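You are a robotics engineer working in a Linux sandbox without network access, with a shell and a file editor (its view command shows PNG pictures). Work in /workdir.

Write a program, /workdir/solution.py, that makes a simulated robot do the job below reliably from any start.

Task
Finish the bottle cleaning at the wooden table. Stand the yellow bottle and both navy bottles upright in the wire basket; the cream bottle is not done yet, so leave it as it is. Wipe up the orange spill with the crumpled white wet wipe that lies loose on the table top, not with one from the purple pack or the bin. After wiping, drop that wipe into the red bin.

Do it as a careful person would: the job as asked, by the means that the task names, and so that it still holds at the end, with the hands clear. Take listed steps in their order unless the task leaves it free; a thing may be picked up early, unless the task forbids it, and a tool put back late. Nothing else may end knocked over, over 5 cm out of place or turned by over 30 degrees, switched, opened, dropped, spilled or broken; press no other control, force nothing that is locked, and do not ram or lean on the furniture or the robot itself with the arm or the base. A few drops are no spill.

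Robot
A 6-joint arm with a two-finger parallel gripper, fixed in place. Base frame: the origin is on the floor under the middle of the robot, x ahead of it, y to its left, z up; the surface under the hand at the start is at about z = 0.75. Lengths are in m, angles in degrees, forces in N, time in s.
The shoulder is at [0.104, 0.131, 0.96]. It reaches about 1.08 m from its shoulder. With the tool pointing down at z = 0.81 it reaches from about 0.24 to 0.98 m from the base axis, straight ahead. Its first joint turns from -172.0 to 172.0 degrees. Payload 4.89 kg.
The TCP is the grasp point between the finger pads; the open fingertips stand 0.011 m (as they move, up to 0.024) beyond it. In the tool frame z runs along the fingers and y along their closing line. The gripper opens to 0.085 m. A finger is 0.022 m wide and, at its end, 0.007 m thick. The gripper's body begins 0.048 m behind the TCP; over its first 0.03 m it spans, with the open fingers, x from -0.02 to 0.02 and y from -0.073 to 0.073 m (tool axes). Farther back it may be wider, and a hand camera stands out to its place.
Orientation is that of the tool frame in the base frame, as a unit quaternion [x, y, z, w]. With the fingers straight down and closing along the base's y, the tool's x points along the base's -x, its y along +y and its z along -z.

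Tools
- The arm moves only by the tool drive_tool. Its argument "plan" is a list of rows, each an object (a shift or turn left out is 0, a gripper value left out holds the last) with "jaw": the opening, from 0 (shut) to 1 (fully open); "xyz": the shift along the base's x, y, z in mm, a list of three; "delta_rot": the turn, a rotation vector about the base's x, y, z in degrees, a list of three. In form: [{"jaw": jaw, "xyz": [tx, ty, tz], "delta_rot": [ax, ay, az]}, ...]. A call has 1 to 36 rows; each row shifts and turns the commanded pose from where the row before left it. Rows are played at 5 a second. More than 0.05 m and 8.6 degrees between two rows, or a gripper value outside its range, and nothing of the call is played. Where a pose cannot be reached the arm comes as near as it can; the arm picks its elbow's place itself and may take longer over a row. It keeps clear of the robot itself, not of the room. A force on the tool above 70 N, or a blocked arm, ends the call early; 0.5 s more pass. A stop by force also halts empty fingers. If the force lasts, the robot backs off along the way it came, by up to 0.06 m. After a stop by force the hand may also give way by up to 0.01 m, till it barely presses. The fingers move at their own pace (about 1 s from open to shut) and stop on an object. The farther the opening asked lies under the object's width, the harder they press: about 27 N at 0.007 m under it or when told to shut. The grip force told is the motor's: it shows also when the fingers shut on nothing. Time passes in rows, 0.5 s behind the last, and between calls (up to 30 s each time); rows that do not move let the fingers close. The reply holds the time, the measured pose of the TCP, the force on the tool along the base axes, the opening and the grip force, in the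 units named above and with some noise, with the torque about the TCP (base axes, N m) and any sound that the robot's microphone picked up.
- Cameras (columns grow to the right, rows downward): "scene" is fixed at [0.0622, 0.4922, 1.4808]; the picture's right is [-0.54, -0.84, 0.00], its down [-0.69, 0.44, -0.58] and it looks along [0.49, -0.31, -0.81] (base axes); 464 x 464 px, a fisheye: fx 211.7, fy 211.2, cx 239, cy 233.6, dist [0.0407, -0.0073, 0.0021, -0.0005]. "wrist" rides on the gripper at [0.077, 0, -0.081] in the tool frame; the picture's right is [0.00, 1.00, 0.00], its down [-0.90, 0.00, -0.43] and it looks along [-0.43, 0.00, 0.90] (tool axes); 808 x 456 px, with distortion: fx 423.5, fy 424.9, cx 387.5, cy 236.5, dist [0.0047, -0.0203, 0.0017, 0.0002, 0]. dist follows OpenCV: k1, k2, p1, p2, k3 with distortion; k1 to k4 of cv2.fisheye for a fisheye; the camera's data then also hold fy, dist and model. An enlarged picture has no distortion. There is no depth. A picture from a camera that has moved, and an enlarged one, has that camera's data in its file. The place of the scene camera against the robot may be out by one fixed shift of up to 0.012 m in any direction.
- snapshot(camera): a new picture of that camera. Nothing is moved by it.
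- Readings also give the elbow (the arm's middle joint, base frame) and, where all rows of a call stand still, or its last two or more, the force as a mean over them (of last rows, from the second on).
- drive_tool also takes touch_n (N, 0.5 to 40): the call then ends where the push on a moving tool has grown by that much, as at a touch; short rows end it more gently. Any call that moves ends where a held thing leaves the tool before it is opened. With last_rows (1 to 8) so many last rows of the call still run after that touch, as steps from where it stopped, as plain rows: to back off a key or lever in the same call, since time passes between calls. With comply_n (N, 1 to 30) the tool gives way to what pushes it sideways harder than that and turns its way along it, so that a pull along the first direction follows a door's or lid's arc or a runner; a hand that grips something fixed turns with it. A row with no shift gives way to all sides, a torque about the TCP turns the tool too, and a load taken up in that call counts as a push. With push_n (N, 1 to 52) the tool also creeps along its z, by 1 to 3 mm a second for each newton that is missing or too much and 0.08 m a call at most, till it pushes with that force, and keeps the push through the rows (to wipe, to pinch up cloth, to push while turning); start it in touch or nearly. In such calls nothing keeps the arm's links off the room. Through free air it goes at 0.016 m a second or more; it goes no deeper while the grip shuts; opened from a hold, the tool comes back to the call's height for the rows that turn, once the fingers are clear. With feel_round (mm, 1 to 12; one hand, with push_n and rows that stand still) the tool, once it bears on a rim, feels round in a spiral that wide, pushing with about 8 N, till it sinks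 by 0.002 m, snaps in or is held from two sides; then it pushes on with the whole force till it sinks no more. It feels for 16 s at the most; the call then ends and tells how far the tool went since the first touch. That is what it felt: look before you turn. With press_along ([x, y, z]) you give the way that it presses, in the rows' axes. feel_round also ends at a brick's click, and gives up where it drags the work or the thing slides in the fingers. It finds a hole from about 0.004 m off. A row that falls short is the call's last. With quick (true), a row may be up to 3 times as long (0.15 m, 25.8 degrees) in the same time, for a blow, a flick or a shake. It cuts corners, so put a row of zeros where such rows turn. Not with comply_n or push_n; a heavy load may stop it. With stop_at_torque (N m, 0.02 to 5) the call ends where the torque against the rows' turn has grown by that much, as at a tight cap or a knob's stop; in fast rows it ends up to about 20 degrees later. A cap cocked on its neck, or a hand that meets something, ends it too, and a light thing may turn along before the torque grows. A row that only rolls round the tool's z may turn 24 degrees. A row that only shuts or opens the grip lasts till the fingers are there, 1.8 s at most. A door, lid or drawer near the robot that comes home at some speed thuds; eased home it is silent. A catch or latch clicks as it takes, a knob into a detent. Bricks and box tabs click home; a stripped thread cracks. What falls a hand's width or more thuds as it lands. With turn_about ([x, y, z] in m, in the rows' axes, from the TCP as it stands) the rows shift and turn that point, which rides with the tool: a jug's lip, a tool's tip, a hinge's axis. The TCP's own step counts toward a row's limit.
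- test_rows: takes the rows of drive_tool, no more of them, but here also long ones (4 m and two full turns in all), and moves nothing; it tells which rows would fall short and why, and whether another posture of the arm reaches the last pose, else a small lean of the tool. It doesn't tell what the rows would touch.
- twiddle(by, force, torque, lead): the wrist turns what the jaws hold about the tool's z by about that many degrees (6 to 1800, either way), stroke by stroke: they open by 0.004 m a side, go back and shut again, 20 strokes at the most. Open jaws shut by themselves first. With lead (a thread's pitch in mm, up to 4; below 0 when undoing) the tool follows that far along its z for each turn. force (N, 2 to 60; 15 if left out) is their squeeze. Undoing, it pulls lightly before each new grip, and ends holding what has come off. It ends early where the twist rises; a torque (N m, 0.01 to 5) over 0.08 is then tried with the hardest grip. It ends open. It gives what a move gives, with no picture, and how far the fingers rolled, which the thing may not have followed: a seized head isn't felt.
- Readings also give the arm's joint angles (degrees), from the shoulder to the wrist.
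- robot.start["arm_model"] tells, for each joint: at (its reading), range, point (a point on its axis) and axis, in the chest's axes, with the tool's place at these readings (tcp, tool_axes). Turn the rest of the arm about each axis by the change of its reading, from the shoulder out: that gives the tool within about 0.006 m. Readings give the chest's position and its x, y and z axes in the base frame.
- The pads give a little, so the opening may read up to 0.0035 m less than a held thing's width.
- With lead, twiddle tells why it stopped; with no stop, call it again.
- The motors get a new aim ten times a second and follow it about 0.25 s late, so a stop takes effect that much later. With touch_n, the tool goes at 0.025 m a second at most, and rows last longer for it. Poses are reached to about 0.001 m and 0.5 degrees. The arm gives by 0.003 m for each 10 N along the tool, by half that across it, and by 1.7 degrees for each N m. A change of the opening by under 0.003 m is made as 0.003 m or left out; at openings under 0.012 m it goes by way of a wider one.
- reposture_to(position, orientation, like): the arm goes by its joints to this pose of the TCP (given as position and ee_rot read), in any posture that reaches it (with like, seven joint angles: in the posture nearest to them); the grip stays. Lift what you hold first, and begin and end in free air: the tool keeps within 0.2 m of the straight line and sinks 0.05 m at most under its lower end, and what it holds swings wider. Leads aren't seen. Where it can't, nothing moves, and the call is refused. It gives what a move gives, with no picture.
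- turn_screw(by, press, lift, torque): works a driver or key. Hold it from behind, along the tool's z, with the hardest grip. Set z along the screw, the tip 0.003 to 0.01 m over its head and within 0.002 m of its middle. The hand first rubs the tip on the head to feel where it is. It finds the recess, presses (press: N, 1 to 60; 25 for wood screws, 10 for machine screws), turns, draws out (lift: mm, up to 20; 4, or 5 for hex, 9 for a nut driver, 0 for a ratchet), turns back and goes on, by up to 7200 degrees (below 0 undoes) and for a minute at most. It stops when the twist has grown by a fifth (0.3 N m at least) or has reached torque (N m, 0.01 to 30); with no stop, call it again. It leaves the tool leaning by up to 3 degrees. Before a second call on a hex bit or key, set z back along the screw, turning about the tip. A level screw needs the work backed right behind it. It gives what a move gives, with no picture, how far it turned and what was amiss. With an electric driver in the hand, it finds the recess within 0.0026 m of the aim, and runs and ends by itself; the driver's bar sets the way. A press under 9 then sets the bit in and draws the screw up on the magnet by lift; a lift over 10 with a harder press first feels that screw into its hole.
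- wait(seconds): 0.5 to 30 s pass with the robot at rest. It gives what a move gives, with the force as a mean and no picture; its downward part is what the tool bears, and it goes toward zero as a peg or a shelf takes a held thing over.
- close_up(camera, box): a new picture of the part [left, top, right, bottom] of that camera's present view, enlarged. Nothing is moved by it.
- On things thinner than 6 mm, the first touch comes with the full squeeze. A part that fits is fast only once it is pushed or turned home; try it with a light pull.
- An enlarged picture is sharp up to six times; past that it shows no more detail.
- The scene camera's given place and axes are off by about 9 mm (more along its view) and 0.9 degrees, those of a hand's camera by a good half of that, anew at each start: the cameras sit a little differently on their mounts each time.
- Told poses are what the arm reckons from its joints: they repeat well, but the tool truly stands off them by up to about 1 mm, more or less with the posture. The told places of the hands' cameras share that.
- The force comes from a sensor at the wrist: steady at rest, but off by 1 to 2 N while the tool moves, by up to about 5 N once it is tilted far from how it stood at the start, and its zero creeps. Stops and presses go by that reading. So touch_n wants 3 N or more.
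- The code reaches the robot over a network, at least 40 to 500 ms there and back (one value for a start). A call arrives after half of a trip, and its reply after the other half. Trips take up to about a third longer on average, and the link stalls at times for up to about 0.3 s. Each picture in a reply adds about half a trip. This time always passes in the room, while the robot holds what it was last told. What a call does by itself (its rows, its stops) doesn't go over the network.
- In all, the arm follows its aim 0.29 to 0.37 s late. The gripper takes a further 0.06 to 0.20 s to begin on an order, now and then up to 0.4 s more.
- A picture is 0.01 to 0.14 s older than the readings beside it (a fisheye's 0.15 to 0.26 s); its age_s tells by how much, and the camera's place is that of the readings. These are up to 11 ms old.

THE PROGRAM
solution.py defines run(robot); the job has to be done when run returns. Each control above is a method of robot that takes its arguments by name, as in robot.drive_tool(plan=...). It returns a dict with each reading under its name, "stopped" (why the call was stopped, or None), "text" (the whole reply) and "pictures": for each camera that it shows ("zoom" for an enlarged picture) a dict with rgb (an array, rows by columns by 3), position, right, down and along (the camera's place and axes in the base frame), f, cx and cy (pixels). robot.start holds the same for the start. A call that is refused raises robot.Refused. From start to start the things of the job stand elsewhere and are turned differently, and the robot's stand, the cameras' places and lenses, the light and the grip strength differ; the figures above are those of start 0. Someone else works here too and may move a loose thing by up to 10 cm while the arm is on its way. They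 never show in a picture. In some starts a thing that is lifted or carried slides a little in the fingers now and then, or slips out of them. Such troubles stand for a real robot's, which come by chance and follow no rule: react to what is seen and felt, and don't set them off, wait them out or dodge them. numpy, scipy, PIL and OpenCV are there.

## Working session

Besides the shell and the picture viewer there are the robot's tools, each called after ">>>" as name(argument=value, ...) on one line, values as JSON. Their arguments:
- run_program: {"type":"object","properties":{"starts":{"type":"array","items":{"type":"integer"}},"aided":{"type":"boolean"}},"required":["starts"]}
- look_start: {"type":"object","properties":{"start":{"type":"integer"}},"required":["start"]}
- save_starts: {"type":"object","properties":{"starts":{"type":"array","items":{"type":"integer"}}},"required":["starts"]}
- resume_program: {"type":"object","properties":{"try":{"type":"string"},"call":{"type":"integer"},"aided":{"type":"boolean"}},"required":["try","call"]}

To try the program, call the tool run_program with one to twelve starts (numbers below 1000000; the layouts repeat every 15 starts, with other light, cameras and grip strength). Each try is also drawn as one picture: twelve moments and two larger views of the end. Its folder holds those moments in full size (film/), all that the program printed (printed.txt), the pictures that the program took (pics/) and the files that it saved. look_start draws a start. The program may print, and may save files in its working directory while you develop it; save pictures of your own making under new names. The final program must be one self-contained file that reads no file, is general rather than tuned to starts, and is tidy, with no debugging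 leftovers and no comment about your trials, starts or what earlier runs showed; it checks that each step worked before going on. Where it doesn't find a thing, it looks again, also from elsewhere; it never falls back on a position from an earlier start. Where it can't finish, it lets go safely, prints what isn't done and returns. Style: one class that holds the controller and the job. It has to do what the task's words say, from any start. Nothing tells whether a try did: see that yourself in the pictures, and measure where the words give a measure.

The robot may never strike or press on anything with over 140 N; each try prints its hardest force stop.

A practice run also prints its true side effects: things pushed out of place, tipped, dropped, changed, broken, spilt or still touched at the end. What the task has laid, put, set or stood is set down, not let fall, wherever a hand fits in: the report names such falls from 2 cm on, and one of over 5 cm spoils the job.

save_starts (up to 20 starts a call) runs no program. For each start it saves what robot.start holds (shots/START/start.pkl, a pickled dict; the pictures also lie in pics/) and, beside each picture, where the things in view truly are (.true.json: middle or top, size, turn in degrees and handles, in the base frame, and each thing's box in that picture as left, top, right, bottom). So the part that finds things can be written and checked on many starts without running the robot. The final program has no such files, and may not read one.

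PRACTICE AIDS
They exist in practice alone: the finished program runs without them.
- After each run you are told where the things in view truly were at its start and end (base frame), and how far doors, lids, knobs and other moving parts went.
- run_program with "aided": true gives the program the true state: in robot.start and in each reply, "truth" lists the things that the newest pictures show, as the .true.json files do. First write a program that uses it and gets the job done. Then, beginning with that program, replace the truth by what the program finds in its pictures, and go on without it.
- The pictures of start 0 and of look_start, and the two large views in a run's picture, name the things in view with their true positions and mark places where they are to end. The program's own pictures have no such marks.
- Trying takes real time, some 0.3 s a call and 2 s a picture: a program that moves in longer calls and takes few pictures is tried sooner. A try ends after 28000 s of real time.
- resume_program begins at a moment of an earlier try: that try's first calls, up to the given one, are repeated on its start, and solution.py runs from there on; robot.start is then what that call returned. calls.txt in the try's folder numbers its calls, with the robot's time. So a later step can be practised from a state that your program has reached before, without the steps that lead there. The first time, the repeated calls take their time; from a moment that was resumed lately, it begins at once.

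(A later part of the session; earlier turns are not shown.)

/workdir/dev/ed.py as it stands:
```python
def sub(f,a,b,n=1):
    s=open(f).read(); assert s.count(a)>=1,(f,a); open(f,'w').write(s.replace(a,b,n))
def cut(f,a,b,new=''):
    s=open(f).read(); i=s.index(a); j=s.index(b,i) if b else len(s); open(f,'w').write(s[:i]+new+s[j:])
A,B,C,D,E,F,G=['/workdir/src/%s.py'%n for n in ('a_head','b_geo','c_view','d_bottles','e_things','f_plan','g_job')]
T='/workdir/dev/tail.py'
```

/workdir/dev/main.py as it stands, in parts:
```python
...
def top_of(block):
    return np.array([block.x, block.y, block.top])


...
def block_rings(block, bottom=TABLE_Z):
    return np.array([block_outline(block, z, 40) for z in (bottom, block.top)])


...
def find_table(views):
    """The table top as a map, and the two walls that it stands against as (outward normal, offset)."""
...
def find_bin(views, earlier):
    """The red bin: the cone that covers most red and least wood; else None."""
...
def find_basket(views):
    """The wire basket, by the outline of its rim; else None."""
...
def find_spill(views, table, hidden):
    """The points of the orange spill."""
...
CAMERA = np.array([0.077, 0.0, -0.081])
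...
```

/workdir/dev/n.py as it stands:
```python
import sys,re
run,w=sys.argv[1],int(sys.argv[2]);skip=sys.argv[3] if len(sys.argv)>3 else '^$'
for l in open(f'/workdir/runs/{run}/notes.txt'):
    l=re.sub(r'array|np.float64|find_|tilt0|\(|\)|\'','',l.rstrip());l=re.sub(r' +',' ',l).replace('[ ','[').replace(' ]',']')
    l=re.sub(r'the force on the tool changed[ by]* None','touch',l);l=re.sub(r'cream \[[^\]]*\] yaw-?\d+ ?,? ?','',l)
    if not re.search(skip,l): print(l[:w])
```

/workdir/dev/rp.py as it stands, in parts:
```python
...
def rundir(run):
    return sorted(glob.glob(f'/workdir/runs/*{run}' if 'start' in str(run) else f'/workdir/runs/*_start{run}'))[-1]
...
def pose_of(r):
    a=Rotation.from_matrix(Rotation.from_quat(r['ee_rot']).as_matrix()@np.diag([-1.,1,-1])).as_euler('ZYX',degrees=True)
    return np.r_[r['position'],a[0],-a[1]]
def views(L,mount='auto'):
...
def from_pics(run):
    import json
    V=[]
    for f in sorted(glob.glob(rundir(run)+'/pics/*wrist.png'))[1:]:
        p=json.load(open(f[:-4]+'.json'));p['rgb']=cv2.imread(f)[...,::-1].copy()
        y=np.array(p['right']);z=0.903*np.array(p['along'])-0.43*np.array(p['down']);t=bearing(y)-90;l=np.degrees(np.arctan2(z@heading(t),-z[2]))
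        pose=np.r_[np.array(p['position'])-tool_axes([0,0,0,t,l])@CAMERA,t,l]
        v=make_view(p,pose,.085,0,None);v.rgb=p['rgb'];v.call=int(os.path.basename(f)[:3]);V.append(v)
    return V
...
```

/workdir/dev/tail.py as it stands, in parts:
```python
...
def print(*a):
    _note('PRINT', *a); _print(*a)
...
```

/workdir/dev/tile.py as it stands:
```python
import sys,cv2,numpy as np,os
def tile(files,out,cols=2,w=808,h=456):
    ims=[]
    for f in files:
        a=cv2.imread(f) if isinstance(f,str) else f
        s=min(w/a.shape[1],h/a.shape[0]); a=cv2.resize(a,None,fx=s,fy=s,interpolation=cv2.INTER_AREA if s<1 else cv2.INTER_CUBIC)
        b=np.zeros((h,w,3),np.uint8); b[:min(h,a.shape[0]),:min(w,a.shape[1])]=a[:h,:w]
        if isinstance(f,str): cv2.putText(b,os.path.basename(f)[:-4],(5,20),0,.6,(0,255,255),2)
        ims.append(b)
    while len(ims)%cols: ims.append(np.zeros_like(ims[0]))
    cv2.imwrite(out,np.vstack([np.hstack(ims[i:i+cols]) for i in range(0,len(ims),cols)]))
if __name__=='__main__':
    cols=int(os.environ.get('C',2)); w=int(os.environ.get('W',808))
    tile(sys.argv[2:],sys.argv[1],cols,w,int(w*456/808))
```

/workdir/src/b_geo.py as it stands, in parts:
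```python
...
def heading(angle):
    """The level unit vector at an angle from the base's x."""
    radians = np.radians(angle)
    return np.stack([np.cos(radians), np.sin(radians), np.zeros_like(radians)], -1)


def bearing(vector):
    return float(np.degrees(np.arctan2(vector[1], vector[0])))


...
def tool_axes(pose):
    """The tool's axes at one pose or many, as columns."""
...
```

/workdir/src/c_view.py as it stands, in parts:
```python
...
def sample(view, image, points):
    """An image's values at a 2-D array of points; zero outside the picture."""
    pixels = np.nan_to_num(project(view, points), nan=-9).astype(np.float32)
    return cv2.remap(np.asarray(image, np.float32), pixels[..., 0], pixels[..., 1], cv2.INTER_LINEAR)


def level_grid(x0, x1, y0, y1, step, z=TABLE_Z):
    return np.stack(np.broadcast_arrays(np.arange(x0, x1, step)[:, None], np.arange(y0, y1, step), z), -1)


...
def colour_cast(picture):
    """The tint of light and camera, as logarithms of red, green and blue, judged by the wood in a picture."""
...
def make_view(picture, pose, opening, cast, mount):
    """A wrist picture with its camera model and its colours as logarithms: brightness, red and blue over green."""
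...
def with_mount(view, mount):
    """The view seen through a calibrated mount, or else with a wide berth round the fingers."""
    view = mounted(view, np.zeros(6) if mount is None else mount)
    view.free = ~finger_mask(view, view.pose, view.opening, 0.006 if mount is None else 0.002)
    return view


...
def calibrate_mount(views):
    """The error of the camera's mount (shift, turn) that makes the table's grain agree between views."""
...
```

>>> run_program(starts=[65,66,67,68,69,70,71,72,73,74], aided=false)

```text
start 65: the program ran to its end; ended at 312 s after 129 calls; force stops 0; side effects: none; picture: runs/020_start65/film.png
truly, at the start (base frame, m): yellow bottle middle [0.829, 0.042, 0.827], turned -149.0 degrees; basket top [0.398, -0.368, 0.755], turned -72.0 degrees; navy bottle middle [0.94, -0.154, 0.834], turned 51.0 degrees; navy bottle middle [0.912, -0.346, 0.834], turned -32.0 degrees; wet wipe middle [0.729, -0.286, 0.759], its own corners [[0.74, -0.267, 0.756], [0.775, -0.244, 0.753], [0.68, -0.333, 0.772], [0.688, -0.345, 0.75]], 27% lying open; red bin middle [0.529, 0.104, 0.871], turned -93.0 degrees; stained wipe middle [0.487, 0.115, 0.981], its own corners [[0.494, 0.133, 0.974], [0.506, 0.186, 0.978], [0.449, 0.047, 0.99], [0.492, 0.043, 0.968]], 31% lying open; dried wipe wad middle [0.499, 0.158, 0.951], turned -180.0 degrees; stained wipe middle [0.57, 0.1, 0.981], its own corners [[0.563, 0.083, 0.976], [0.543, 0.031, 0.98], [0.617, 0.158, 0.992], [0.581, 0.168, 0.96]], 31% lying open; dried wipe wad middle [0.477, 0.076, 0.951], turned -91.0 degrees; dried wipe wad middle [0.583, 0.132, 0.951], turned 30.0 degrees; dried wipe wad middle [0.506, 0.158, 0.907], turned -10.0 degrees; dried wipe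 wad middle [0.557, 0.052, 0.952], turned -109.0 degrees; dried wipe wad middle [0.475, 0.088, 0.908], turned -56.0 degrees; dried wipe wad middle [0.585, 0.126, 0.907], turned -48.0 degrees; dried wipe wad middle [0.549, 0.052, 0.908], turned 72.0 degrees
truly, at the end (base frame, m): yellow bottle middle [0.358, -0.321, 0.832], turned -151.0 degrees; basket top [0.398, -0.368, 0.755], turned -72.0 degrees; navy bottle middle [0.446, -0.441, 0.839], turned 12.0 degrees; navy bottle middle [0.374, -0.434, 0.839], turned -88.0 degrees; red bin middle [0.529, 0.104, 0.871], turned -93.0 degrees; yellow bottle lid middle [0.358, -0.321, 0.912], turned to -0.0 degrees (shut 0.0, open 150.0); navy bottle lid middle [0.373, -0.434, 0.927], turned to -0.0 degrees (shut 0.0, open 150.0); navy bottle lid middle [0.446, -0.441, 0.927], turned to -0.0 degrees (shut 0.0, open 150.0); wire basket middle [0.398, -0.368, 0.825], turned -72.0 degrees; dried wipe wad middle [0.562, 0.051, 0.951], turned -108.0 degrees; stained wipe middle [0.485, 0.112, 0.981], its own corners [[0.492, 0.13, 0.973], [0.502, 0.184, 0.978], [0.45, 0.043, 0.989], [0.492, 0.041, 0.967]], 29% lying open; stained wipe middle [0.573, 0.099, 0.981], its own corners [[0.568, 0.081, 0.975], [0.55, 0.029, 0.979], [0.616, 0.161, 0.992], [0.579, 0.168, 0.96]], 31% lying open; dried wipe wad middle [0.497, 0.155, 0.951], turned -178.0 degrees; dried wipe wad middle [0.583, 0.132, 0.951], turned 31.0 degrees
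truly, parts that move: yellow bottle lid turns from 0 (shut) to 150 (open) degrees: -0 at the start, -0 to 0.1 on the way, -0 at the end; cream bottle lid turns from 0 (shut) to 150 (open) degrees: -0 at the start, -0 to -0 on the way, -0 at the end; navy bottle lid turns from 0 (shut) to 150 (open) degrees: -0 at the start, -0 to -0 on the way, -0 at the end; navy bottle lid turns from 0 (shut) to 150 (open) degrees: -0 at the start, -0 to -0 on the way, -0 at the end; navy bottle lid turns from 0 (shut) to 150 (open) degrees: -0 at the start, -0 to -0 on the way, -0 at the end; navy bottle lid turns from 0 (shut) to 150 (open) degrees: 0 at the start, 0 to 0 on the way, 0 at the end; navy bottle lid turns from 0 (shut) to 150 (open) degrees: 0 at the start, 0 to 0 on the way, 0 at the end; navy bottle lid turns from 0 (shut) to 150 (open) degrees: 0 at the start, 0 to 0 on the way, 0 at the end
The job is done.

start 66: the program ran to its end; ended at 464 s after 192 calls; force stops 0; side effects: none; picture: runs/020_start66/film.png
truly, at the start (base frame, m): yellow bottle middle [0.967, 0.019, 0.827], turned 56.0 degrees; basket top [0.385, -0.346, 0.755], turned 55.0 degrees; navy bottle middle [0.964, -0.197, 0.834], turned -79.0 degrees; navy bottle middle [1.046, -0.258, 0.834], turned -19.0 degrees; wet wipe middle [0.729, -0.286, 0.759], its own corners [[0.74, -0.267, 0.756], [0.775, -0.244, 0.753], [0.68, -0.333, 0.772], [0.688, -0.345, 0.75]], 27% lying open; red bin middle [0.474, 0.153, 0.871], turned 174.0 degrees; stained wipe middle [0.468, 0.113, 0.981], its own corners [[0.451, 0.121, 0.976], [0.4, 0.143, 0.98], [0.523, 0.062, 0.992], [0.535, 0.098, 0.96]], 29% lying open; dried wipe wad middle [0.499, 0.098, 0.951], turned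 -63.0 degrees; dried wipe wad middle [0.421, 0.128, 0.952], turned 158.0 degrees; stained wipe middle [0.487, 0.194, 0.981], its own corners [[0.504, 0.186, 0.974], [0.557, 0.172, 0.978], [0.421, 0.235, 0.99], [0.415, 0.194, 0.967]], 31% lying open; dried wipe wad middle [0.493, 0.096, 0.907], turned -142.0 degrees; dried wipe wad middle [0.529, 0.18, 0.951], turned 87.0 degrees; dried wipe wad middle [0.448, 0.206, 0.951], turned 176.0 degrees; dried wipe wad middle [0.421, 0.136, 0.908], turned -21.0 degrees
truly, at the end (base frame, m): yellow bottle middle [0.398, -0.288, 0.832], turned 60.0 degrees; basket top [0.385, -0.346, 0.755], turned 55.0 degrees; navy bottle middle [0.356, -0.428, 0.839], turned -58.0 degrees; navy bottle middle [0.453, -0.326, 0.839], turned 87.0 degrees; red bin middle [0.474, 0.153, 0.871], turned 174.0 degrees; yellow bottle lid middle [0.399, -0.288, 0.912], turned to -0.0 degrees (shut 0.0, open 150.0); navy bottle lid middle [0.454, -0.326, 0.927], turned to -0.0 degrees (shut 0.0, open 150.0); navy bottle lid middle [0.355, -0.428, 0.927], turned to -0.0 degrees (shut 0.0, open 150.0); wire basket middle [0.385, -0.346, 0.825], turned 55.0 degrees; dried wipe wad middle [0.418, 0.124, 0.951], turned 160.0 degrees; stained wipe middle [0.484, 0.128, 0.973], its own corners [[0.462, 0.131, 0.965], [0.411, 0.145, 0.978], [0.554, 0.091, 0.983], [0.545, 0.123, 0.941]], 29% lying open; dried wipe wad middle [0.512, 0.108, 0.948], turned -59.0 degrees; stained wipe middle [0.486, 0.196, 0.981], its own corners [[0.503, 0.187, 0.974], [0.556, 0.173, 0.978], [0.419, 0.236, 0.989], [0.414, 0.195, 0.967]], 31% lying open
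truly, parts that move: cream bottle lid turns from 0 (shut) to 150 (open) degrees: -0 at the start, -0 to -0 on the way, -0 at the end; navy bottle lid turns from 0 (shut) to 150 (open) degrees: -0 at the start, -0 to -0 on the way, -0 at the end; navy bottle lid turns from 0 (shut) to 150 (open) degrees: -0 at the start, -0 to -0 on the way, -0 at the end; yellow bottle lid turns from 0 (shut) to 150 (open) degrees: -0 at the start, -0 to -0 on the way, -0 at the end; navy bottle lid turns from 0 (shut) to 150 (open) degrees: -0 at the start, -0 to -0 on the way, -0 at the end; navy bottle lid turns from 0 (shut) to 150 (open) degrees: -0 at the start, -0 to -0 on the way, -0 at the end; navy bottle lid turns from 0 (shut) to 150 (open) degrees: -0 at the start, -0 to -0 on the way, -0 at the end; navy bottle lid turns from 0 (shut) to 150 (open) degrees: 0.1 at the start, 0.1 to 0.1 on the way, 0.1 at the end
Trouble: what the hand held has slipped out.
The job is done.

start 67: the program ran to its end; ended at 345 s after 136 calls; force stops 0; side effects: none; picture: runs/020_start67/film.png
truly, at the start (base frame, m): yellow bottle middle [0.663, 0.038, 0.827], turned 61.0 degrees; basket top [0.403, -0.15, 0.755], turned 127.0 degrees; navy bottle middle [0.943, -0.2, 0.834], turned -70.0 degrees; navy bottle middle [0.982, -0.283, 0.834], turned -22.0 degrees; wet wipe middle [0.729, -0.286, 0.759], its own corners [[0.74, -0.267, 0.756], [0.775, -0.244, 0.753], [0.68, -0.333, 0.772], [0.688, -0.345, 0.75]], 27% lying open; red bin middle [0.42, 0.215, 0.871], turned -115.0 degrees; stained wipe middle [0.456, 0.196, 0.981], its own corners [[0.443, 0.183, 0.976], [0.406, 0.142, 0.98], [0.522, 0.232, 0.992], [0.492, 0.255, 0.959]], 31% lying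 open; dried wipe wad middle [0.426, 0.157, 0.952], turned -131.0 degrees; stained wipe middle [0.386, 0.241, 0.981], its own corners [[0.399, 0.255, 0.974], [0.43, 0.3, 0.978], [0.325, 0.192, 0.99], [0.363, 0.173, 0.967]], 31% lying open; dried wipe wad middle [0.419, 0.16, 0.908], turned 50.0 degrees; dried wipe wad middle [0.361, 0.208, 0.951], turned -113.0 degrees; dried wipe wad middle [0.481, 0.221, 0.951], turned 8.0 degrees; yellow bottle lid middle [0.663, 0.038, 0.907], turned to -0.0 degrees (shut 0.0, open 150.0)
truly, at the end (base frame, m): yellow bottle middle [0.454, -0.18, 0.832], turned 58.0 degrees; basket top [0.403, -0.15, 0.755], turned 127.0 degrees; navy bottle middle [0.335, -0.095, 0.839], turned 21.0 degrees; navy bottle middle [0.403, -0.077, 0.839], turned 106.0 degrees; red bin middle [0.42, 0.215, 0.871], turned -115.0 degrees; navy bottle lid middle [0.335, -0.095, 0.927], turned to -0.0 degrees (shut 0.0, open 150.0); navy bottle lid middle [0.404, -0.076, 0.927], turned to -0.0 degrees (shut 0.0, open 150.0); dried wipe wad middle [0.429, 0.153, 0.951], turned -130.0 degrees; yellow bottle lid middle [0.455, -0.18, 0.912], turned to -0.0 degrees (shut 0.0, open 150.0); dried wipe wad middle [0.36, 0.207, 0.951], turned -112.0 degrees; dried wipe wad middle [0.421, 0.157, 0.908], turned 51.0 degrees; stained wipe middle [0.458, 0.195, 0.981], its own corners [[0.446, 0.181, 0.975], [0.41, 0.139, 0.98], [0.522, 0.234, 0.992], [0.491, 0.256, 0.96]], 29% lying open; stained wipe middle [0.384, 0.24, 0.981], its own corners [[0.397, 0.254, 0.974], [0.428, 0.299, 0.978], [0.324, 0.19, 0.989], [0.362, 0.172, 0.967]], 31% lying open; dried wipe wad middle [0.412, 0.162, 0.864], turned -64.0 degrees; dried wipe wad middle [0.363, 0.22, 0.908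], turned -78.0 degrees; wire basket middle [0.403, -0.15, 0.825], turned 127.0 degrees
truly, parts that move: yellow bottle lid turns from 0 (shut) to 150 (open) degrees: -0 at the start, -0 to -0 on the way, -0 at the end; cream bottle lid turns from 0 (shut) to 150 (open) degrees: -0 at the start, -0 to -0 on the way, -0 at the end; navy bottle lid turns from 0 (shut) to 150 (open) degrees: -0 at the start, -0 to -0 on the way, -0 at the end; navy bottle lid turns from 0 (shut) to 150 (open) degrees: -0 at the start, -0 to -0 on the way, -0 at the end; navy bottle lid turns from 0 (shut) to 150 (open) degrees: -0 at the start, -0 to -0 on the way, -0 at the end; navy bottle lid turns from 0 (shut) to 150 (open) degrees: -0 at the start, -0 to -0 on the way, -0 at the end; navy bottle lid turns from 0 (shut) to 150 (open) degrees: -0 at the start, -0 to -0 on the way, -0 at the end; navy bottle lid turns from 0 (shut) to 150 (open) degrees: -0 at the start, -0 to -0 on the way, -0 at the end
The job is done.

start 68: the program ran to its end; ended at 327 s after 129 calls; force stops 0; side effects: none; picture: runs/020_start68/film.png
truly, at the start (base frame, m): yellow bottle middle [0.998, 0.076, 0.827], turned -157.0 degrees; basket top [0.403, -0.519, 0.755], turned 179.0 degrees; navy bottle middle [0.779, -0.259, 0.834], turned 54.0 degrees; navy bottle middle [0.936, -0.39, 0.834], turned -36.0 degrees; wet wipe middle [0.679, -0.336, 0.759], its own corners [[0.69, -0.317, 0.756], [0.725, -0.294, 0.753], [0.63, -0.383, 0.772], [0.638, -0.395, 0.75]], 27% lying open; red bin middle [0.534, 0.101, 0.871], turned -143.0 degrees; dried wipe wad middle [0.522, 0.04, 0.95], turned -162.0 degrees; dried wipe wad middle [0.505, 0.049, 0.906], turned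 59.0 degrees; dried wipe wad middle [0.585, 0.063, 0.952], turned -13.0 degrees
truly, at the end (base frame, m): yellow bottle middle [0.376, -0.475, 0.832], turned -166.0 degrees; basket top [0.403, -0.519, 0.755], turned 179.0 degrees; navy bottle middle [0.316, -0.539, 0.839], turned 74.0 degrees; navy bottle middle [0.485, -0.545, 0.839], turned -73.0 degrees; red bin middle [0.534, 0.101, 0.871], turned -143.0 degrees; yellow bottle lid middle [0.376, -0.475, 0.912], turned to 0.0 degrees (shut 0.0, open 150.0); navy bottle lid middle [0.316, -0.539, 0.927], turned to -0.0 degrees (shut 0.0, open 150.0); navy bottle lid middle [0.485, -0.545, 0.927], turned to -0.0 degrees (shut 0.0, open 150.0); wire basket middle [0.403, -0.519, 0.825], turned 179.0 degrees
truly, parts that move: navy bottle lid turns from 0 (shut) to 150 (open) degrees: -0 at the start, -0 to -0 on the way, -0 at the end; cream bottle lid turns from 0 (shut) to 150 (open) degrees: -0 at the start, -0 to -0 on the way, -0 at the end; navy bottle lid turns from 0 (shut) to 150 (open) degrees: -0 at the start, -0 to -0 on the way, -0 at the end; navy bottle lid turns from 0 (shut) to 150 (open) degrees: -0 at the start, -0 to -0 on the way, -0 at the end; yellow bottle lid turns from 0 (shut) to 150 (open) degrees: -0 at the start, -0 to 0.1 on the way, 0 at the end; navy bottle lid turns from 0 (shut) to 150 (open) degrees: -0 at the start, -0 to -0 on the way, -0 at the end; navy bottle lid turns from 0 (shut) to 150 (open) degrees: -0 at the start, -0 to -0 on the way, -0 at the end
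The job is done.

start 69: the program ran to its end; ended at 317 s after 130 calls; force stops 0; side effects: none; picture: runs/020_start69/film.png
truly, at the start (base frame, m): yellow bottle middle [0.824, 0.027, 0.827], turned -101.0 degrees; basket top [0.435, -0.563, 0.755], turned -13.0 degrees; navy bottle middle [0.873, -0.277, 0.834], turned 47.0 degrees; navy bottle middle [1.036, -0.309, 0.834], turned 25.0 degrees; wet wipe middle [0.779, -0.286, 0.759], its own corners [[0.79, -0.267, 0.756], [0.825, -0.244, 0.753], [0.73, -0.333, 0.772], [0.738, -0.345, 0.75]], 27% lying open; red bin middle [0.548, 0.195, 0.871], turned -128.0 degrees; stained wipe middle [0.579, 0.168, 0.981], its own corners [[0.563, 0.158, 0.976], [0.517, 0.127, 0.98], [0.651, 0.187, 0.992], [0.627, 0.216, 0.96]], 31% lying open; stained wipe middle [0.52, 0.228, 0.981], its own corners [[0.536, 0.239, 0.974], [0.577, 0.275, 0.978], [0.45, 0.195, 0.99], [0.482, 0.167, 0.967]], 31% lying open; dried wipe wad middle [0.54, 0.137, 0.952], turned -145.0 degrees; dried wipe wad middle [0.489, 0.202, 0.951], turned -127.0 degrees; dried wipe wad middle [0.608, 0.186, 0.951], turned -6.0 degrees; dried wipe wad middle [0.555, 0.256, 0.951], turned 144.0 degrees; dried wipe wad middle [0.534, 0.141, 0.908], turned 36.0 degrees; dried wipe wad middle [0.606, 0.18, 0.908], turned -84.0 degrees; dried wipe wad middle [0.561, 0.252, 0.907], turned -46.0 degrees; dried wipe wad middle [0.527, 0.148, 0.864], turned -78.0 degrees
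truly, at the end (base frame, m): yellow bottle middle [0.383, -0.53, 0.832], turned -92.0 degrees; basket top [0.435, -0.563, 0.755], turned -13.0 degrees; navy bottle middle [0.519, -0.562, 0.839], turned 64.0 degrees; navy bottle middle [0.341, -0.588, 0.839], turned -58.0 degrees; red bin middle [0.548, 0.195, 0.871], turned -128.0 degrees; yellow bottle lid middle [0.382, -0.529, 0.912], turned to -0.0 degrees (shut 0.0, open 150.0); navy bottle lid middle [0.519, -0.562, 0.927], turned to -0.0 degrees (shut 0.0, open 150.0); navy bottle lid middle [0.34, -0.588, 0.927], turned to -0.0 degrees (shut 0.0, open 150.0); wire basket middle [0.435, -0.563, 0.825], turned -13.0 degrees
truly, parts that move: yellow bottle lid turns from 0 (shut) to 150 (open) degrees: -0 at the start, -0 to -0 on the way, -0 at the end; navy bottle lid turns from 0 (shut) to 150 (open) degrees: -0 at the start, -0 to -0 on the way, -0 at the end; navy bottle lid turns from 0 (shut) to 150 (open) degrees: -0 at the start, -0 to -0 on the way, -0 at the end; cream bottle lid turns from 0 (shut) to 150 (open) degrees: -0 at the start, -0 to -0 on the way, -0 at the end; navy bottle lid turns from 0 (shut) to 150 (open) degrees: -0 at the start, -0 to -0 on the way, -0 at the end; navy bottle lid turns from 0 (shut) to 150 (open) degrees: -0 at the start, -0 to -0 on the way, -0 at the end; navy bottle lid turns from 0 (shut) to 150 (open) degrees: -0 at the start, -0 to -0 on the way, -0 at the end; navy bottle lid turns from 0 (shut) to 150 (open) degrees: -0 at the start, -0 to -0 on the way, -0 at the end
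The job is done.

start 70: the program ran to its end; ended at 322 s after 133 calls; force stops 0; side effects: none; picture: runs/020_start70/film.png
truly, at the start (base frame, m): yellow bottle middle [0.957, 0.052, 0.827], turned 51.0 degrees; basket top [0.462, -0.572, 0.755], turned -69.0 degrees; navy bottle middle [0.932, -0.317, 0.834], turned -79.0 degrees; navy bottle middle [0.899, -0.427, 0.834], turned 130.0 degrees; wet wipe middle [0.728, -0.336, 0.759], its own corners [[0.74, -0.317, 0.756], [0.775, -0.295, 0.753], [0.68, -0.383, 0.772], [0.688, -0.395, 0.75]], 27% lying open; red bin middle [0.38, -0.052, 0.871], turned -101.0 degrees; stained wipe middle [0.42, -0.062, 0.981], its own corners [[0.41, -0.078, 0.976], [0.383, -0.126, 0.98], [0.475, -0.012, 0.992], [0.441, 0.003, 0.96]], 30% lying open; stained wipe middle [0.34, -0.035, 0.981], its own corners [[0.35, -0.018, 0.974], [0.37, 0.033, 0.978], [0.293, -0.097, 0.99], [0.334, -0.107, 0.968]], 31% lying open; dried wipe wad middle [0.438, -0.032, 0.951], turned 21.0 degrees; dried wipe wad middle [0.359, 0.006, 0.951], turned 171.0 degrees; dried wipe wad middle [0.4, -0.107, 0.952], turned -118.0 degrees; dried wipe wad middle [0.324, -0.072, 0.951], turned -100.0 degrees; dried wipe wad middle [0.438, -0.039, 0.907], turned -57.0 degrees; dried wipe wad middle [0.365, 0.005, 0.907], turned -19.0 degrees; dried wipe wad middle [0.392, -0.106, 0.908], turned 64.0 degrees; dried wipe wad middle [0.324, -0.06, 0.908], turned -65.0 degrees
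truly, at the end (base frame, m): yellow bottle middle [0.462, -0.512, 0.832], turned 58.0 degrees; basket top [0.462, -0.572, 0.755], turned -69.0 degrees; navy bottle middle [0.468, -0.656, 0.839], turned 179.0 degrees; navy bottle middle [0.516, -0.578, 0.84], turned 90.0 degrees; red bin middle [0.38, -0.052, 0.871], turned -101.0 degrees; yellow bottle lid middle [0.462, -0.512, 0.912], turned to -0.0 degrees (shut 0.0, open 150.0); navy bottle lid middle [0.516, -0.578, 0.927], turned to -0.0 degrees (shut 0.0, open 150.0); navy bottle lid middle [0.468, -0.655, 0.927], turned to -0.0 degrees (shut 0.0, open 150.0); wire basket middle [0.462, -0.572, 0.825], turned -69.0 degrees; dried wipe wad middle [0.403, -0.111, 0.951], turned -117.0 degrees; stained wipe middle [0.421, -0.064, 0.981], its own corners [[0.413, -0.082, 0.974], [0.388, -0.13, 0.979], [0.475, -0.01, 0.991], [0.437, 0.003, 0.96]], 31% lying open; dried wipe wad middle [0.323, -0.075, 0.951], turned -98.0 degrees; dried wipe wad middle [0.437, -0.033, 0.951], turned 25.0 degrees; stained wipe middle [0.338, -0.037, 0.981], its own corners [[0.347, -0.021, 0.973], [0.366, 0.031, 0.978], [0.293, -0.101, 0.989], [0.334, -0.109, 0.967]], 31% lying open; dried wipe wad middle [0.438, -0.039, 0.908], turned -54.0 degrees
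truly, parts that move: navy bottle lid turns from 0 (shut) to 150 (open) degrees: -0 at the start, -0 to -0 on the way, -0 at the end; navy bottle lid turns from 0 (shut) to 150 (open) degrees: -0 at the start, -0 to -0 on the way, -0 at the end; cream bottle lid turns from 0 (shut) to 150 (open) degrees: -0 at the start, -0 to -0 on the way, -0 at the end; yellow bottle lid turns from 0 (shut) to 150 (open) degrees: -0 at the start, -0 to 0.1 on the way, -0 at the end; navy bottle lid turns from 0 (shut) to 150 (open) degrees: -0 at the start, -0 to 0.1 on the way, -0 at the end; navy bottle lid turns from 0 (shut) to 150 (open) degrees: -0 at the start, -0 to -0 on the way, -0 at the end; navy bottle lid turns from 0 (shut) to 150 (open) degrees: -0 at the start, -0 to -0 on the way, -0 at the end; navy bottle lid turns from 0 (shut) to 150 (open) degrees: -0 at the start, -0 to -0 on the way, -0 at the end
The job is done.

start 71: the program ran to its end; ended at 653 s after 223 calls; force stops 0; side effects: none; picture: runs/020_start71/film.png
truly, at the start (base frame, m): yellow bottle middle [0.814, -0.054, 0.827], turned 48.0 degrees; basket top [0.385, -0.331, 0.755], turned 63.0 degrees; navy bottle middle [1.027, -0.322, 0.834], turned -2.0 degrees; navy bottle middle [0.94, -0.464, 0.834], turned -84.0 degrees; wet wipe middle [0.728, -0.286, 0.759], its own corners [[0.74, -0.267, 0.756], [0.775, -0.245, 0.753], [0.68, -0.333, 0.772], [0.688, -0.345, 0.75]], 27% lying open; red bin middle [0.527, 0.227, 0.871], turned -158.0 degrees; stained wipe middle [0.494, 0.185, 0.975], its own corners [[0.477, 0.187, 0.972], [0.443, 0.174, 0.955], [0.57, 0.168, 0.985], [0.559, 0.215, 0.966]], 29% lying open; dried wipe wad middle [0.489, 0.19,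 0.95], turned -166.0 degrees; dried wipe wad middle [0.571, 0.184, 0.952], turned -13.0 degrees; dried wipe wad middle [0.582, 0.258, 0.953], turned 142.0 degrees; dried wipe wad middle [0.5, 0.267, 0.95], turned 179.0 degrees; dried wipe wad middle [0.499, 0.208, 0.908], turned -7.0 degrees; dried wipe wad middle [0.567, 0.182, 0.908], turned -125.0 degrees; dried wipe wad middle [0.576, 0.251, 0.909], turned -92.0 degrees; dried wipe wad middle [0.517, 0.287, 0.908], turned -119.0 degrees; dried wipe wad middle [0.503, 0.214, 0.864], turned -127.0 degrees
truly, at the end (base frame, m): yellow bottle middle [0.381, -0.39, 0.832], turned 45.0 degrees; navy bottle middle [0.369, -0.259, 0.839], turned 79.0 degrees; navy bottle middle [0.441, -0.263, 0.839], turned -44.0 degrees; wet wipe middle [0.529, 0.231, 0.898], its own corners [[0.54, 0.267, 0.927], [0.535, 0.235, 0.948], [0.539, 0.239, 0.848], [0.52, 0.216, 0.888]], 11% lying open; red bin middle [0.527, 0.227, 0.871], turned -158.0 degrees; navy bottle lid middle [0.369, -0.259, 0.927], turned to 0.0 degrees (shut 0.0, open 150.0); navy bottle lid middle [0.441, -0.263, 0.927], turned to -0.0 degrees (shut 0.0, open 150.0); yellow bottle lid middle [0.381, -0.39, 0.912], turned to -0.0 degrees (shut 0.0, open 150.0); wire basket middle [0.385, -0.331, 0.825], turned 63.0 degrees; stained wipe middle [0.496, 0.179, 0.974], its own corners [[0.477, 0.177, 0.971], [0.449, 0.164, 0.956], [0.571, 0.169, 0.988], [0.557, 0.214, 0.967]], 27% lying open; dried wipe wad middle [0.489, 0.178, 0.948], turned -166.0 degrees; dried wipe wad middle [0.572, 0.183, 0.952], turned -11.0 degrees; dried wipe wad middle [0.497, 0.199, 0.907], turned -7.0 degrees
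truly, parts that move: yellow bottle lid turns from 0 (shut) to 150 (open) degrees: -0 at the start, -0 to -0 on the way, -0 at the end; navy bottle lid turns from 0 (shut) to 150 (open) degrees: -0 at the start, -0 to -0 on the way, -0 at the end; navy bottle lid turns from 0 (shut) to 150 (open) degrees: -0 at the start, -0 to -0 on the way, -0 at the end; cream bottle lid turns from 0 (shut) to 150 (open) degrees: -0 at the start, -0 to -0 on the way, -0 at the end; navy bottle lid turns from 0 (shut) to 150 (open) degrees: -0 at the start, -0 to -0 on the way, -0 at the end; navy bottle lid turns from 0 (shut) to 150 (open) degrees: -0 at the start, -0 to -0 on the way, -0 at the end; navy bottle lid turns from 0 (shut) to 150 (open) degrees: -0 at the start, -0 to -0 on the way, -0 at the end; navy bottle lid turns from 0 (shut) to 150 (open) degrees: -0 at the start, -0 to -0 on the way, -0 at the end
Trouble: what the hand held has slipped out.
Trouble: what the hand held has slipped out.
The job is done.

start 72: the program ran to its end; ended at 411 s after 185 calls; force stops 0; side effects: none; picture: runs/020_start72/film.png
truly, at the start (base frame, m): yellow bottle middle [0.901, 0.147, 0.827], turned -175.0 degrees; basket top [0.453, -0.426, 0.755], turned -106.0 degrees; navy bottle middle [0.83, -0.132, 0.834], turned 154.0 degrees; navy bottle middle [0.933, -0.225, 0.834], turned -84.0 degrees; wet wipe middle [0.728, -0.286, 0.759], its own corners [[0.74, -0.267, 0.756], [0.775, -0.245, 0.753], [0.68, -0.333, 0.772], [0.688, -0.345, 0.75]], 27% lying open; red bin middle [0.443, 0.127, 0.871], turned -24.0 degrees
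truly, at the end (base frame, m): yellow bottle middle [0.475, -0.431, 0.832], turned -14.0 degrees; basket top [0.453, -0.426, 0.755], turned -106.0 degrees; navy bottle middle [0.456, -0.339, 0.839], turned 154.0 degrees; navy bottle middle [0.411, -0.499, 0.839], turned -33.0 degrees; red bin middle [0.443, 0.127, 0.871], turned -24.0 degrees; navy bottle lid middle [0.456, -0.339, 0.927], turned to -0.0 degrees (shut 0.0, open 150.0); yellow bottle lid middle [0.475, -0.431, 0.912], turned to -0.0 degrees (shut 0.0, open 150.0); navy bottle lid middle [0.411, -0.499, 0.927], turned to -0.0 degrees (shut 0.0, open 150.0); wire basket middle [0.453, -0.426, 0.825], turned -106.0 degrees; dried wipe wad middle [0.452, 0.067, 0.951], turned -21.0 degrees; stained wipe middle [0.419, 0.09, 0.981], its own corners [[0.405, 0.103, 0.974], [0.359, 0.133, 0.978], [0.47, 0.032, 0.989], [0.488, 0.07, 0.967]], 31% lying open; dried wipe wad middle [0.439, 0.07, 0.908], turned 13.0 degrees; dried wipe wad middle [0.383, 0.117, 0.951], turned -110.0 degrees
truly, parts that move: navy bottle lid turns from 0 (shut) to 150 (open) degrees: -0 at the start, -0 to -0 on the way, -0 at the end; cream bottle lid turns from 0 (shut) to 150 (open) degrees: -0 at the start, -0 to -0 on the way, -0 at the end; yellow bottle lid turns from 0 (shut) to 150 (open) degrees: -0 at the start, -0 to -0 on the way, -0 at the end; navy bottle lid turns from 0 (shut) to 150 (open) degrees: -0 at the start, -0 to -0 on the way, -0 at the end; navy bottle lid turns from 0 (shut) to 150 (open) degrees: -0 at the start, -0 to -0 on the way, -0 at the end; navy bottle lid turns from 0 (shut) to 150 (open) degrees: 0 at the start, 0 to 0 on the way, 0 at the end; navy bottle lid turns from 0 (shut) to 150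 (open) degrees: 0 at the start, 0 to 0 on the way, 0 at the end; navy bottle lid turns from 0 (shut) to 150 (open) degrees: 0 at the start, 0 to 0 on the way, 0 at the end
Trouble: what the hand held has slipped out.
The job is done.

start 73: the program ran to its end; ended at 504 s after 228 calls; force stops 0; side effects: none; picture: runs/020_start73/film.png
truly, at the start (base frame, m): yellow bottle middle [1.011, -0.093, 0.827], turned -69.0 degrees; basket top [0.325, -0.487, 0.755], turned -103.0 degrees; navy bottle middle [0.896, -0.218, 0.834], turned -6.0 degrees; navy bottle middle [0.871, -0.465, 0.834], turned 142.0 degrees; wet wipe middle [0.679, -0.336, 0.759], its own corners [[0.69, -0.317, 0.756], [0.725, -0.294, 0.753], [0.63, -0.383, 0.772], [0.638, -0.395, 0.75]], 27% lying open; red bin middle [0.433, 0.078, 0.871], turned 8.0 degrees; wire basket middle [0.325, -0.487, 0.825], turned -103.0 degrees
truly, at the end (base frame, m): yellow bottle middle [0.314, -0.43, 0.832], turned -60.0 degrees; navy bottle middle [0.37, -0.481, 0.839], turned 52.0 degrees; navy bottle middle [0.283, -0.565, 0.839], turned 180.0 degrees; red bin middle [0.433, 0.078, 0.871], turned 8.0 degrees; yellow bottle lid middle [0.314, -0.43, 0.912], turned to -0.0 degrees (shut 0.0, open 150.0); navy bottle lid middle [0.37, -0.481, 0.927], turned to -0.0 degrees (shut 0.0, open 150.0); navy bottle lid middle [0.283, -0.565, 0.927], turned to -0.0 degrees (shut 0.0, open 150.0); wire basket middle [0.325, -0.487, 0.825], turned -103.0 degrees; stained wipe middle [0.433, 0.033, 0.981], its own corners [[0.415, 0.037, 0.973], [0.36, 0.037, 0.978], [0.508, 0.011, 0.989], [0.503, 0.053, 0.966]], 31% lying open; dried wipe wad middle [0.388, 0.037, 0.951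], turned -78.0 degrees; dried wipe wad middle [0.474, 0.032, 0.951], turned 11.0 degrees; dried wipe wad middle [0.386, 0.044, 0.907], turned 92.0 degrees; dried wipe wad middle [0.461, 0.027, 0.908], turned 46.0 degrees
truly, parts that move: cream bottle lid turns from 0 (shut) to 150 (open) degrees: -0 at the start, -0 to -0 on the way, -0 at the end; navy bottle lid turns from 0 (shut) to 150 (open) degrees: -0 at the start, -0 to -0 on the way, -0 at the end; navy bottle lid turns from 0 (shut) to 150 (open) degrees: -0 at the start, -0 to -0 on the way, -0 at the end; navy bottle lid turns from 0 (shut) to 150 (open) degrees: -0 at the start, -0 to -0 on the way, -0 at the end; yellow bottle lid turns from 0 (shut) to 150 (open) degrees: -0 at the start, -0 to -0 on the way, -0 at the end; navy bottle lid turns from 0 (shut) to 150 (open) degrees: -0 at the start, -0 to -0 on the way, -0 at the end; navy bottle lid turns from 0 (shut) to 150 (open) degrees: -0 at the start, -0 to -0 on the way, -0 at the end; navy bottle lid turns from 0 (shut) to 150 (open) degrees: -0 at the start, -0 to -0 on the way, -0 at the end
Trouble: what the hand held has slipped out.
The job is done.

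start 74: the program ran to its end; ended at 318 s after 134 calls; force stops 0; side effects: none; picture: runs/020_start74/film.png
truly, at the start (base frame, m): yellow bottle middle [1.02, 0.067, 0.827], turned -151.0 degrees; basket top [0.391, -0.351, 0.755], turned -103.0 degrees; navy bottle middle [1.006, -0.22, 0.834], turned -12.0 degrees; navy bottle middle [0.935, -0.4, 0.834], turned 112.0 degrees; wet wipe middle [0.729, -0.286, 0.759], its own corners [[0.74, -0.267, 0.756], [0.775, -0.244, 0.753], [0.68, -0.333, 0.772], [0.688, -0.345, 0.75]], 27% lying open; red bin middle [0.532, 0.196, 0.871], turned -115.0 degrees; wire basket middle [0.391, -0.351, 0.825], turned -103.0 degrees
truly, at the end (base frame, m): yellow bottle middle [0.397, -0.41, 0.832], turned -150.0 degrees; basket top [0.391, -0.351, 0.755], turned -103.0 degrees; navy bottle middle [0.444, -0.305, 0.839], turned 55.0 degrees; navy bottle middle [0.387, -0.263, 0.839], turned 143.0 degrees; red bin middle [0.532, 0.196, 0.871], turned -115.0 degrees; navy bottle lid middle [0.387, -0.263, 0.927], turned to -0.0 degrees (shut 0.0, open 150.0); navy bottle lid middle [0.444, -0.305, 0.927], turned to -0.0 degrees (shut 0.0, open 150.0); yellow bottle lid middle [0.397, -0.409, 0.912], turned to -0.0 degrees (shut 0.0, open 150.0); wire basket middle [0.391, -0.351, 0.825], turned -103.0 degrees; dried wipe wad middle [0.538, 0.133, 0.951], turned -131.0 degrees; dried wipe wad middle [0.531, 0.137, 0.908], turned 50.0 degrees; dried wipe wad middle [0.471, 0.186, 0.951], turned -111.0 degrees
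truly, parts that move: cream bottle lid turns from 0 (shut) to 150 (open) degrees: -0 at the start, -0 to -0 on the way, -0 at the end; navy bottle lid turns from 0 (shut) to 150 (open) degrees: -0 at the start, -0 to -0 on the way, -0 at the end; navy bottle lid turns from 0 (shut) to 150 (open) degrees: -0 at the start, -0 to -0 on the way, -0 at the end; yellow bottle lid turns from 0 (shut) to 150 (open) degrees: -0 at the start, -0 to -0 on the way, -0 at the end; navy bottle lid turns from 0 (shut) to 150 (open) degrees: -0 at the start, -0 to -0 on the way, 0 at the end; navy bottle lid turns from 0 (shut) to 150 (open) degrees: -0 at the start, -0 to -0 on the way, -0 at the end; navy bottle lid turns from 0 (shut) to 150 (open) degrees: -0 at the start, -0 to -0 on the way, -0 at the end; navy bottle lid turns from 0 (shut) to 150 (open) degrees: -0 at the start, -0 to -0 on the way, -0 at the end
The job is done.
```

```bash
cd /workdir/dev; cp -r ../src src_020; cat > check.py <<'E'
"""per run: spill before | spill after | bin before | bin after | basket at end, from the run's pics folder"""
from rp import *
import json
def load(f):
    p=json.load(open(f[:-4]+'.json'));p['rgb']=cv2.imread(f)[...,::-1].copy()
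    y=np.array(p['right']);z=0.903*np.array(p['along'])-0.43*np.array(p['down']);t=bearing(y)-90;l=np.degrees(np.arctan2(z@heading(t),-z[2]))
    pose=np.r_[np.array(p['position'])-tool_axes([0,0,0,t,l])@CAMERA,t,l]
    return p,pose
rows=[]
for run in sys.argv[1:]:
    fs=sorted(glob.glob(rundir(run)+'/pics/*wrist.png'));cast=colour_cast(load(fs[0])[0])
    def V(f):
        p,pose=load(f);v=make_view(p,pose,.085,cast,None);v.rgb=p['rgb'];return v
    S=[V(f) for f in fs[1:7]];table=find_table(S[:4]);wb=find_bin(S,None);bk=find_basket(S)
    spill=find_spill(S,table,[block_rings(wb),block_rings(bk)]).mean(0)
    Z=[V(f) for f in fs[-6:]]
    def crop(vs,c,r):
        g=level_grid(c[0]-r,c[0]+r,c[1]-r,c[1]+r,r/75,c[2])[:150,:150]
        v=max(vs,key=lambda v:sample(v,v.free,g).mean()-.2*np.linalg.norm(v.place-c))
        im=np.dstack([sample(v,v.rgb[...,k],g) for k in (2,1,0)]);return np.clip(im*1.3,0,255).astype(np.uint8)
    row=[crop(S,spill,.08),crop(Z[:2],spill,.08),crop(Z[2:3],top_of(wb),.13),crop(Z[3:4],top_of(wb),.13),cv2.resize(Z[5].rgb[...,::-1],(266,150))]
    row=np.hstack(row).copy();cv2.putText(row,run[-3:].lstrip('t'),(3,18),0,.6,(0,255,255),2);rows.append(row)
    print(run,len(fs),end='; ')
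if len(rows)%2: rows.append(rows[0]*0)
cv2.imwrite('a.png',np.vstack([np.hstack(rows[i:i+2]) for i in range(0,len(rows),2)]))
E
python3 check.py $(ls ../runs | grep ^020) && echo ok; cd ..; grep -h 'changed_area\|find_residue' runs/020*/notes.txt | tr '\n' ' '; grep -h sameness runs/020*/notes.txt | cut -d' ' -f2 | sort | tr '\n' ' '
```

```text
020_start65 39; find_residue None changed_area 28.6 find_residue None changed_area 61.0 find_residue None changed_area 15.3 find_residue None changed_area 9.9 find_residue None changed_area 22.2 find_residue None changed_area 30.7 find_residue None changed_area 51.4 find_residue None changed_area 28.1 find_residue None changed_area 46.4 find_residue None changed_area 81.6 0.6 0.61 0.61 0.62 0.62 0.64 0.67 0.67 0.69 0.7 0.71 0.73 0.74 0.74 0.74 0.75 0.75 0.75 0.75 0.75 0.75 0.75 0.75 0.76 0.76 0.76 0.76 0.77 0.77 0.77 0.78 0.8 0.8 0.84 0.87 0.88 Traceback (most recent call last):
  File "/workdir/dev/check.py", line 15, in <module>
    spill=find_spill(S,table,[block_rings(wb),block_rings(bk)]).mean(0)
                              ~~~~~~~~~~~^^^^
  File "/workdir/dev/main.py", line 623, in block_rings
    return np.array([block_outline(block, z, 40) for z in (bottom, block.top)])
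                                                                   ^^^^^^^^^
AttributeError: 'NoneType' object has no attribute 'top'
```

```bash
cd /workdir/dev; python3 - <<'E'
from ed import *
sub('check.py',"S=[V(f) for f in fs[1:7]];","S=[V(f) for f in fs[1:7]];mount=calibrate_mount(S[:4]);S=[with_mount(v,mount) for v in S];")
sub('check.py',"Z=[V(f) for f in fs[-6:]]","Z=[with_mount(V(f),mount) for f in fs[-6:]]")
sub('check.py',"[block_rings(wb),block_rings(bk)]","[block_rings(b) for b in (wb,bk) if b]")
sub('check.py',"print(run,len(fs),end='; ')","print(run,len(fs),bk is not None,mount is not None,end='; ')")
E
python3 check.py $(ls ../runs | grep ^020) && echo ok; for n in 65 66 67 68 69 70 71 72 73 74; do grep -m1 find_things ../runs/020_start$n/notes.txt | cut -c1-40; done
```

```text
020_start65 39 True True; 020_start66 58 True True; 020_start67 39 True True; 020_start68 39 True True; 020_start69 39 True True; 020_start70 39 True True; 020_start71 69 True True; 020_start72 57 True True; 020_start73 69 True True; 020_start74 39 True True; ok
[13 23s] find_things (True, 6, ['navy [ 
[13 22s] find_things (True, 6, ['navy [ 
[13 22s] find_things (True, 6, ['navy [ 
[13 23s] find_things (True, 6, ['navy [ 
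[13 23s] find_things (True, 6, ['navy [ 
[13 21s] find_things (True, 6, ['navy [ 
[13 28s] find_things (True, 6, ['navy [ 
[13 21s] find_things (True, 6, ['navy [ 
[13 22s] find_things (True, 6, ['navy [ 
[13 21s] find_things (True, 6, ['navy [ 
```

View /workdir/dev/a.png

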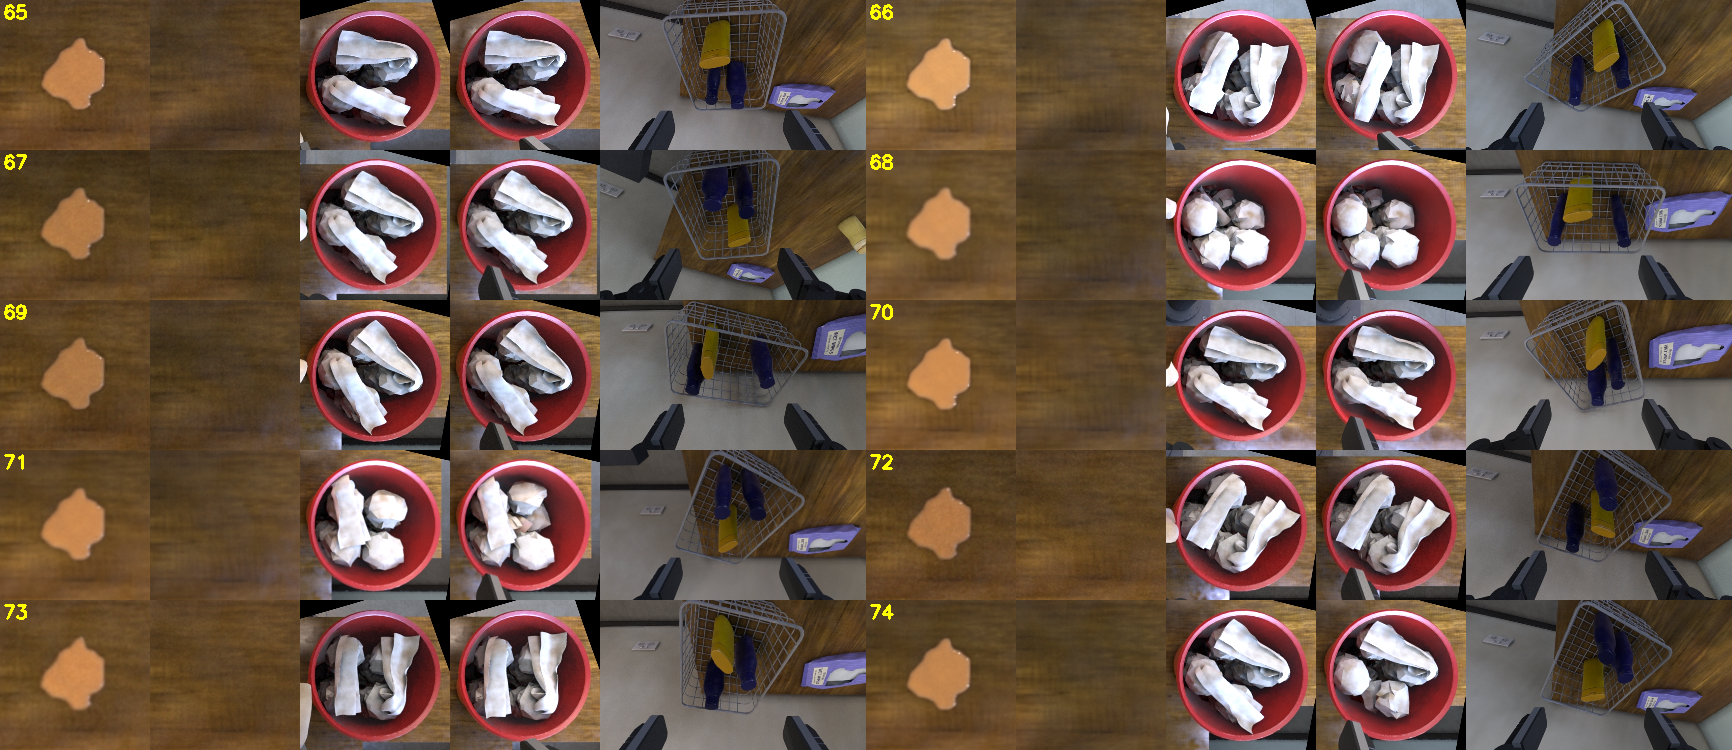

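```bash
cd /workdir; grep -h 'bin_wipe' runs/01[378]*/notes.txt; ls runs/020_start74 runs/020_start74/film; python3 dev/n.py 020_start74 200 | tail -9; tail -12 runs/020_start74/calls.txt | cut -c1-200
```

```text
[252 573s] bin_wipe [([0.404, 0.29, 0.818], 0.856)]
[110 308s] bin_wipe [([0.448, 0.186, 0.767], 0.81)]
[186 437s] bin_wipe [([0.53, 0.105, 0.766], 0.805)]
[115 288s] bin_wipe [([0.476, 0.15, 0.766], 0.805)]
[115 327s] bin_wipe [([0.418, 0.215, 0.767], 0.809)]
[235 592s] bin_wipe [([0.53, 0.114, 0.776], 0.843)]
[113 278s] bin_wipe [([0.555, 0.195, 0.768], 0.807)]
[117 330s] bin_wipe [([0.381, -0.052, 0.764], 0.795)]
[375 1001s] bin_wipe [([0.534, 0.224, 0.829], 0.869)]
[267 707s] bin_wipe [([0.437, 0.081, 0.76], 0.786)]
runs/020_start74:
calls.txt
film
film.png
log.pkl
notes.txt
pics
printed.txt
solution.py

runs/020_start74/film:
00_0s.png
01_21s.png
02_54s.png
03_71s.png
04_92s.png
05_113s.png
06_136s.png
07_165s.png
08_199s.png
09_224s.png
10_272s.png
11_318s.png
[117 280s] scrub [0.611, -0.102, 1.032, -14.932, -0.015], 0.0019
residue None
hollow [0.532, 0.191, 0.992], 50
changed_area 81.6
[130 311s] bin_wipe []
 measure yellow [0.398 -0.411 0.83] yaw30 0.99
 measure navy [0.388 -0.263 0.836] yaw-37 0.94
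 measure navy [0.446 -0.306 0.836] yaw53 0.99
PRINT The job is done.
123 293.1 s snapshot
124 296.5 s drive_tool
125 300.8 s drive_tool
126 302.7 s drive_tool
127 305.4 s drive_tool
128 307.3 s drive_tool
129 310.6 s drive_tool
130 310.7 s snapshot
131 314.6 s drive_tool
132 314.7 s snapshot
133 317.8 s drive_tool
134 317.9 s snapshot
```

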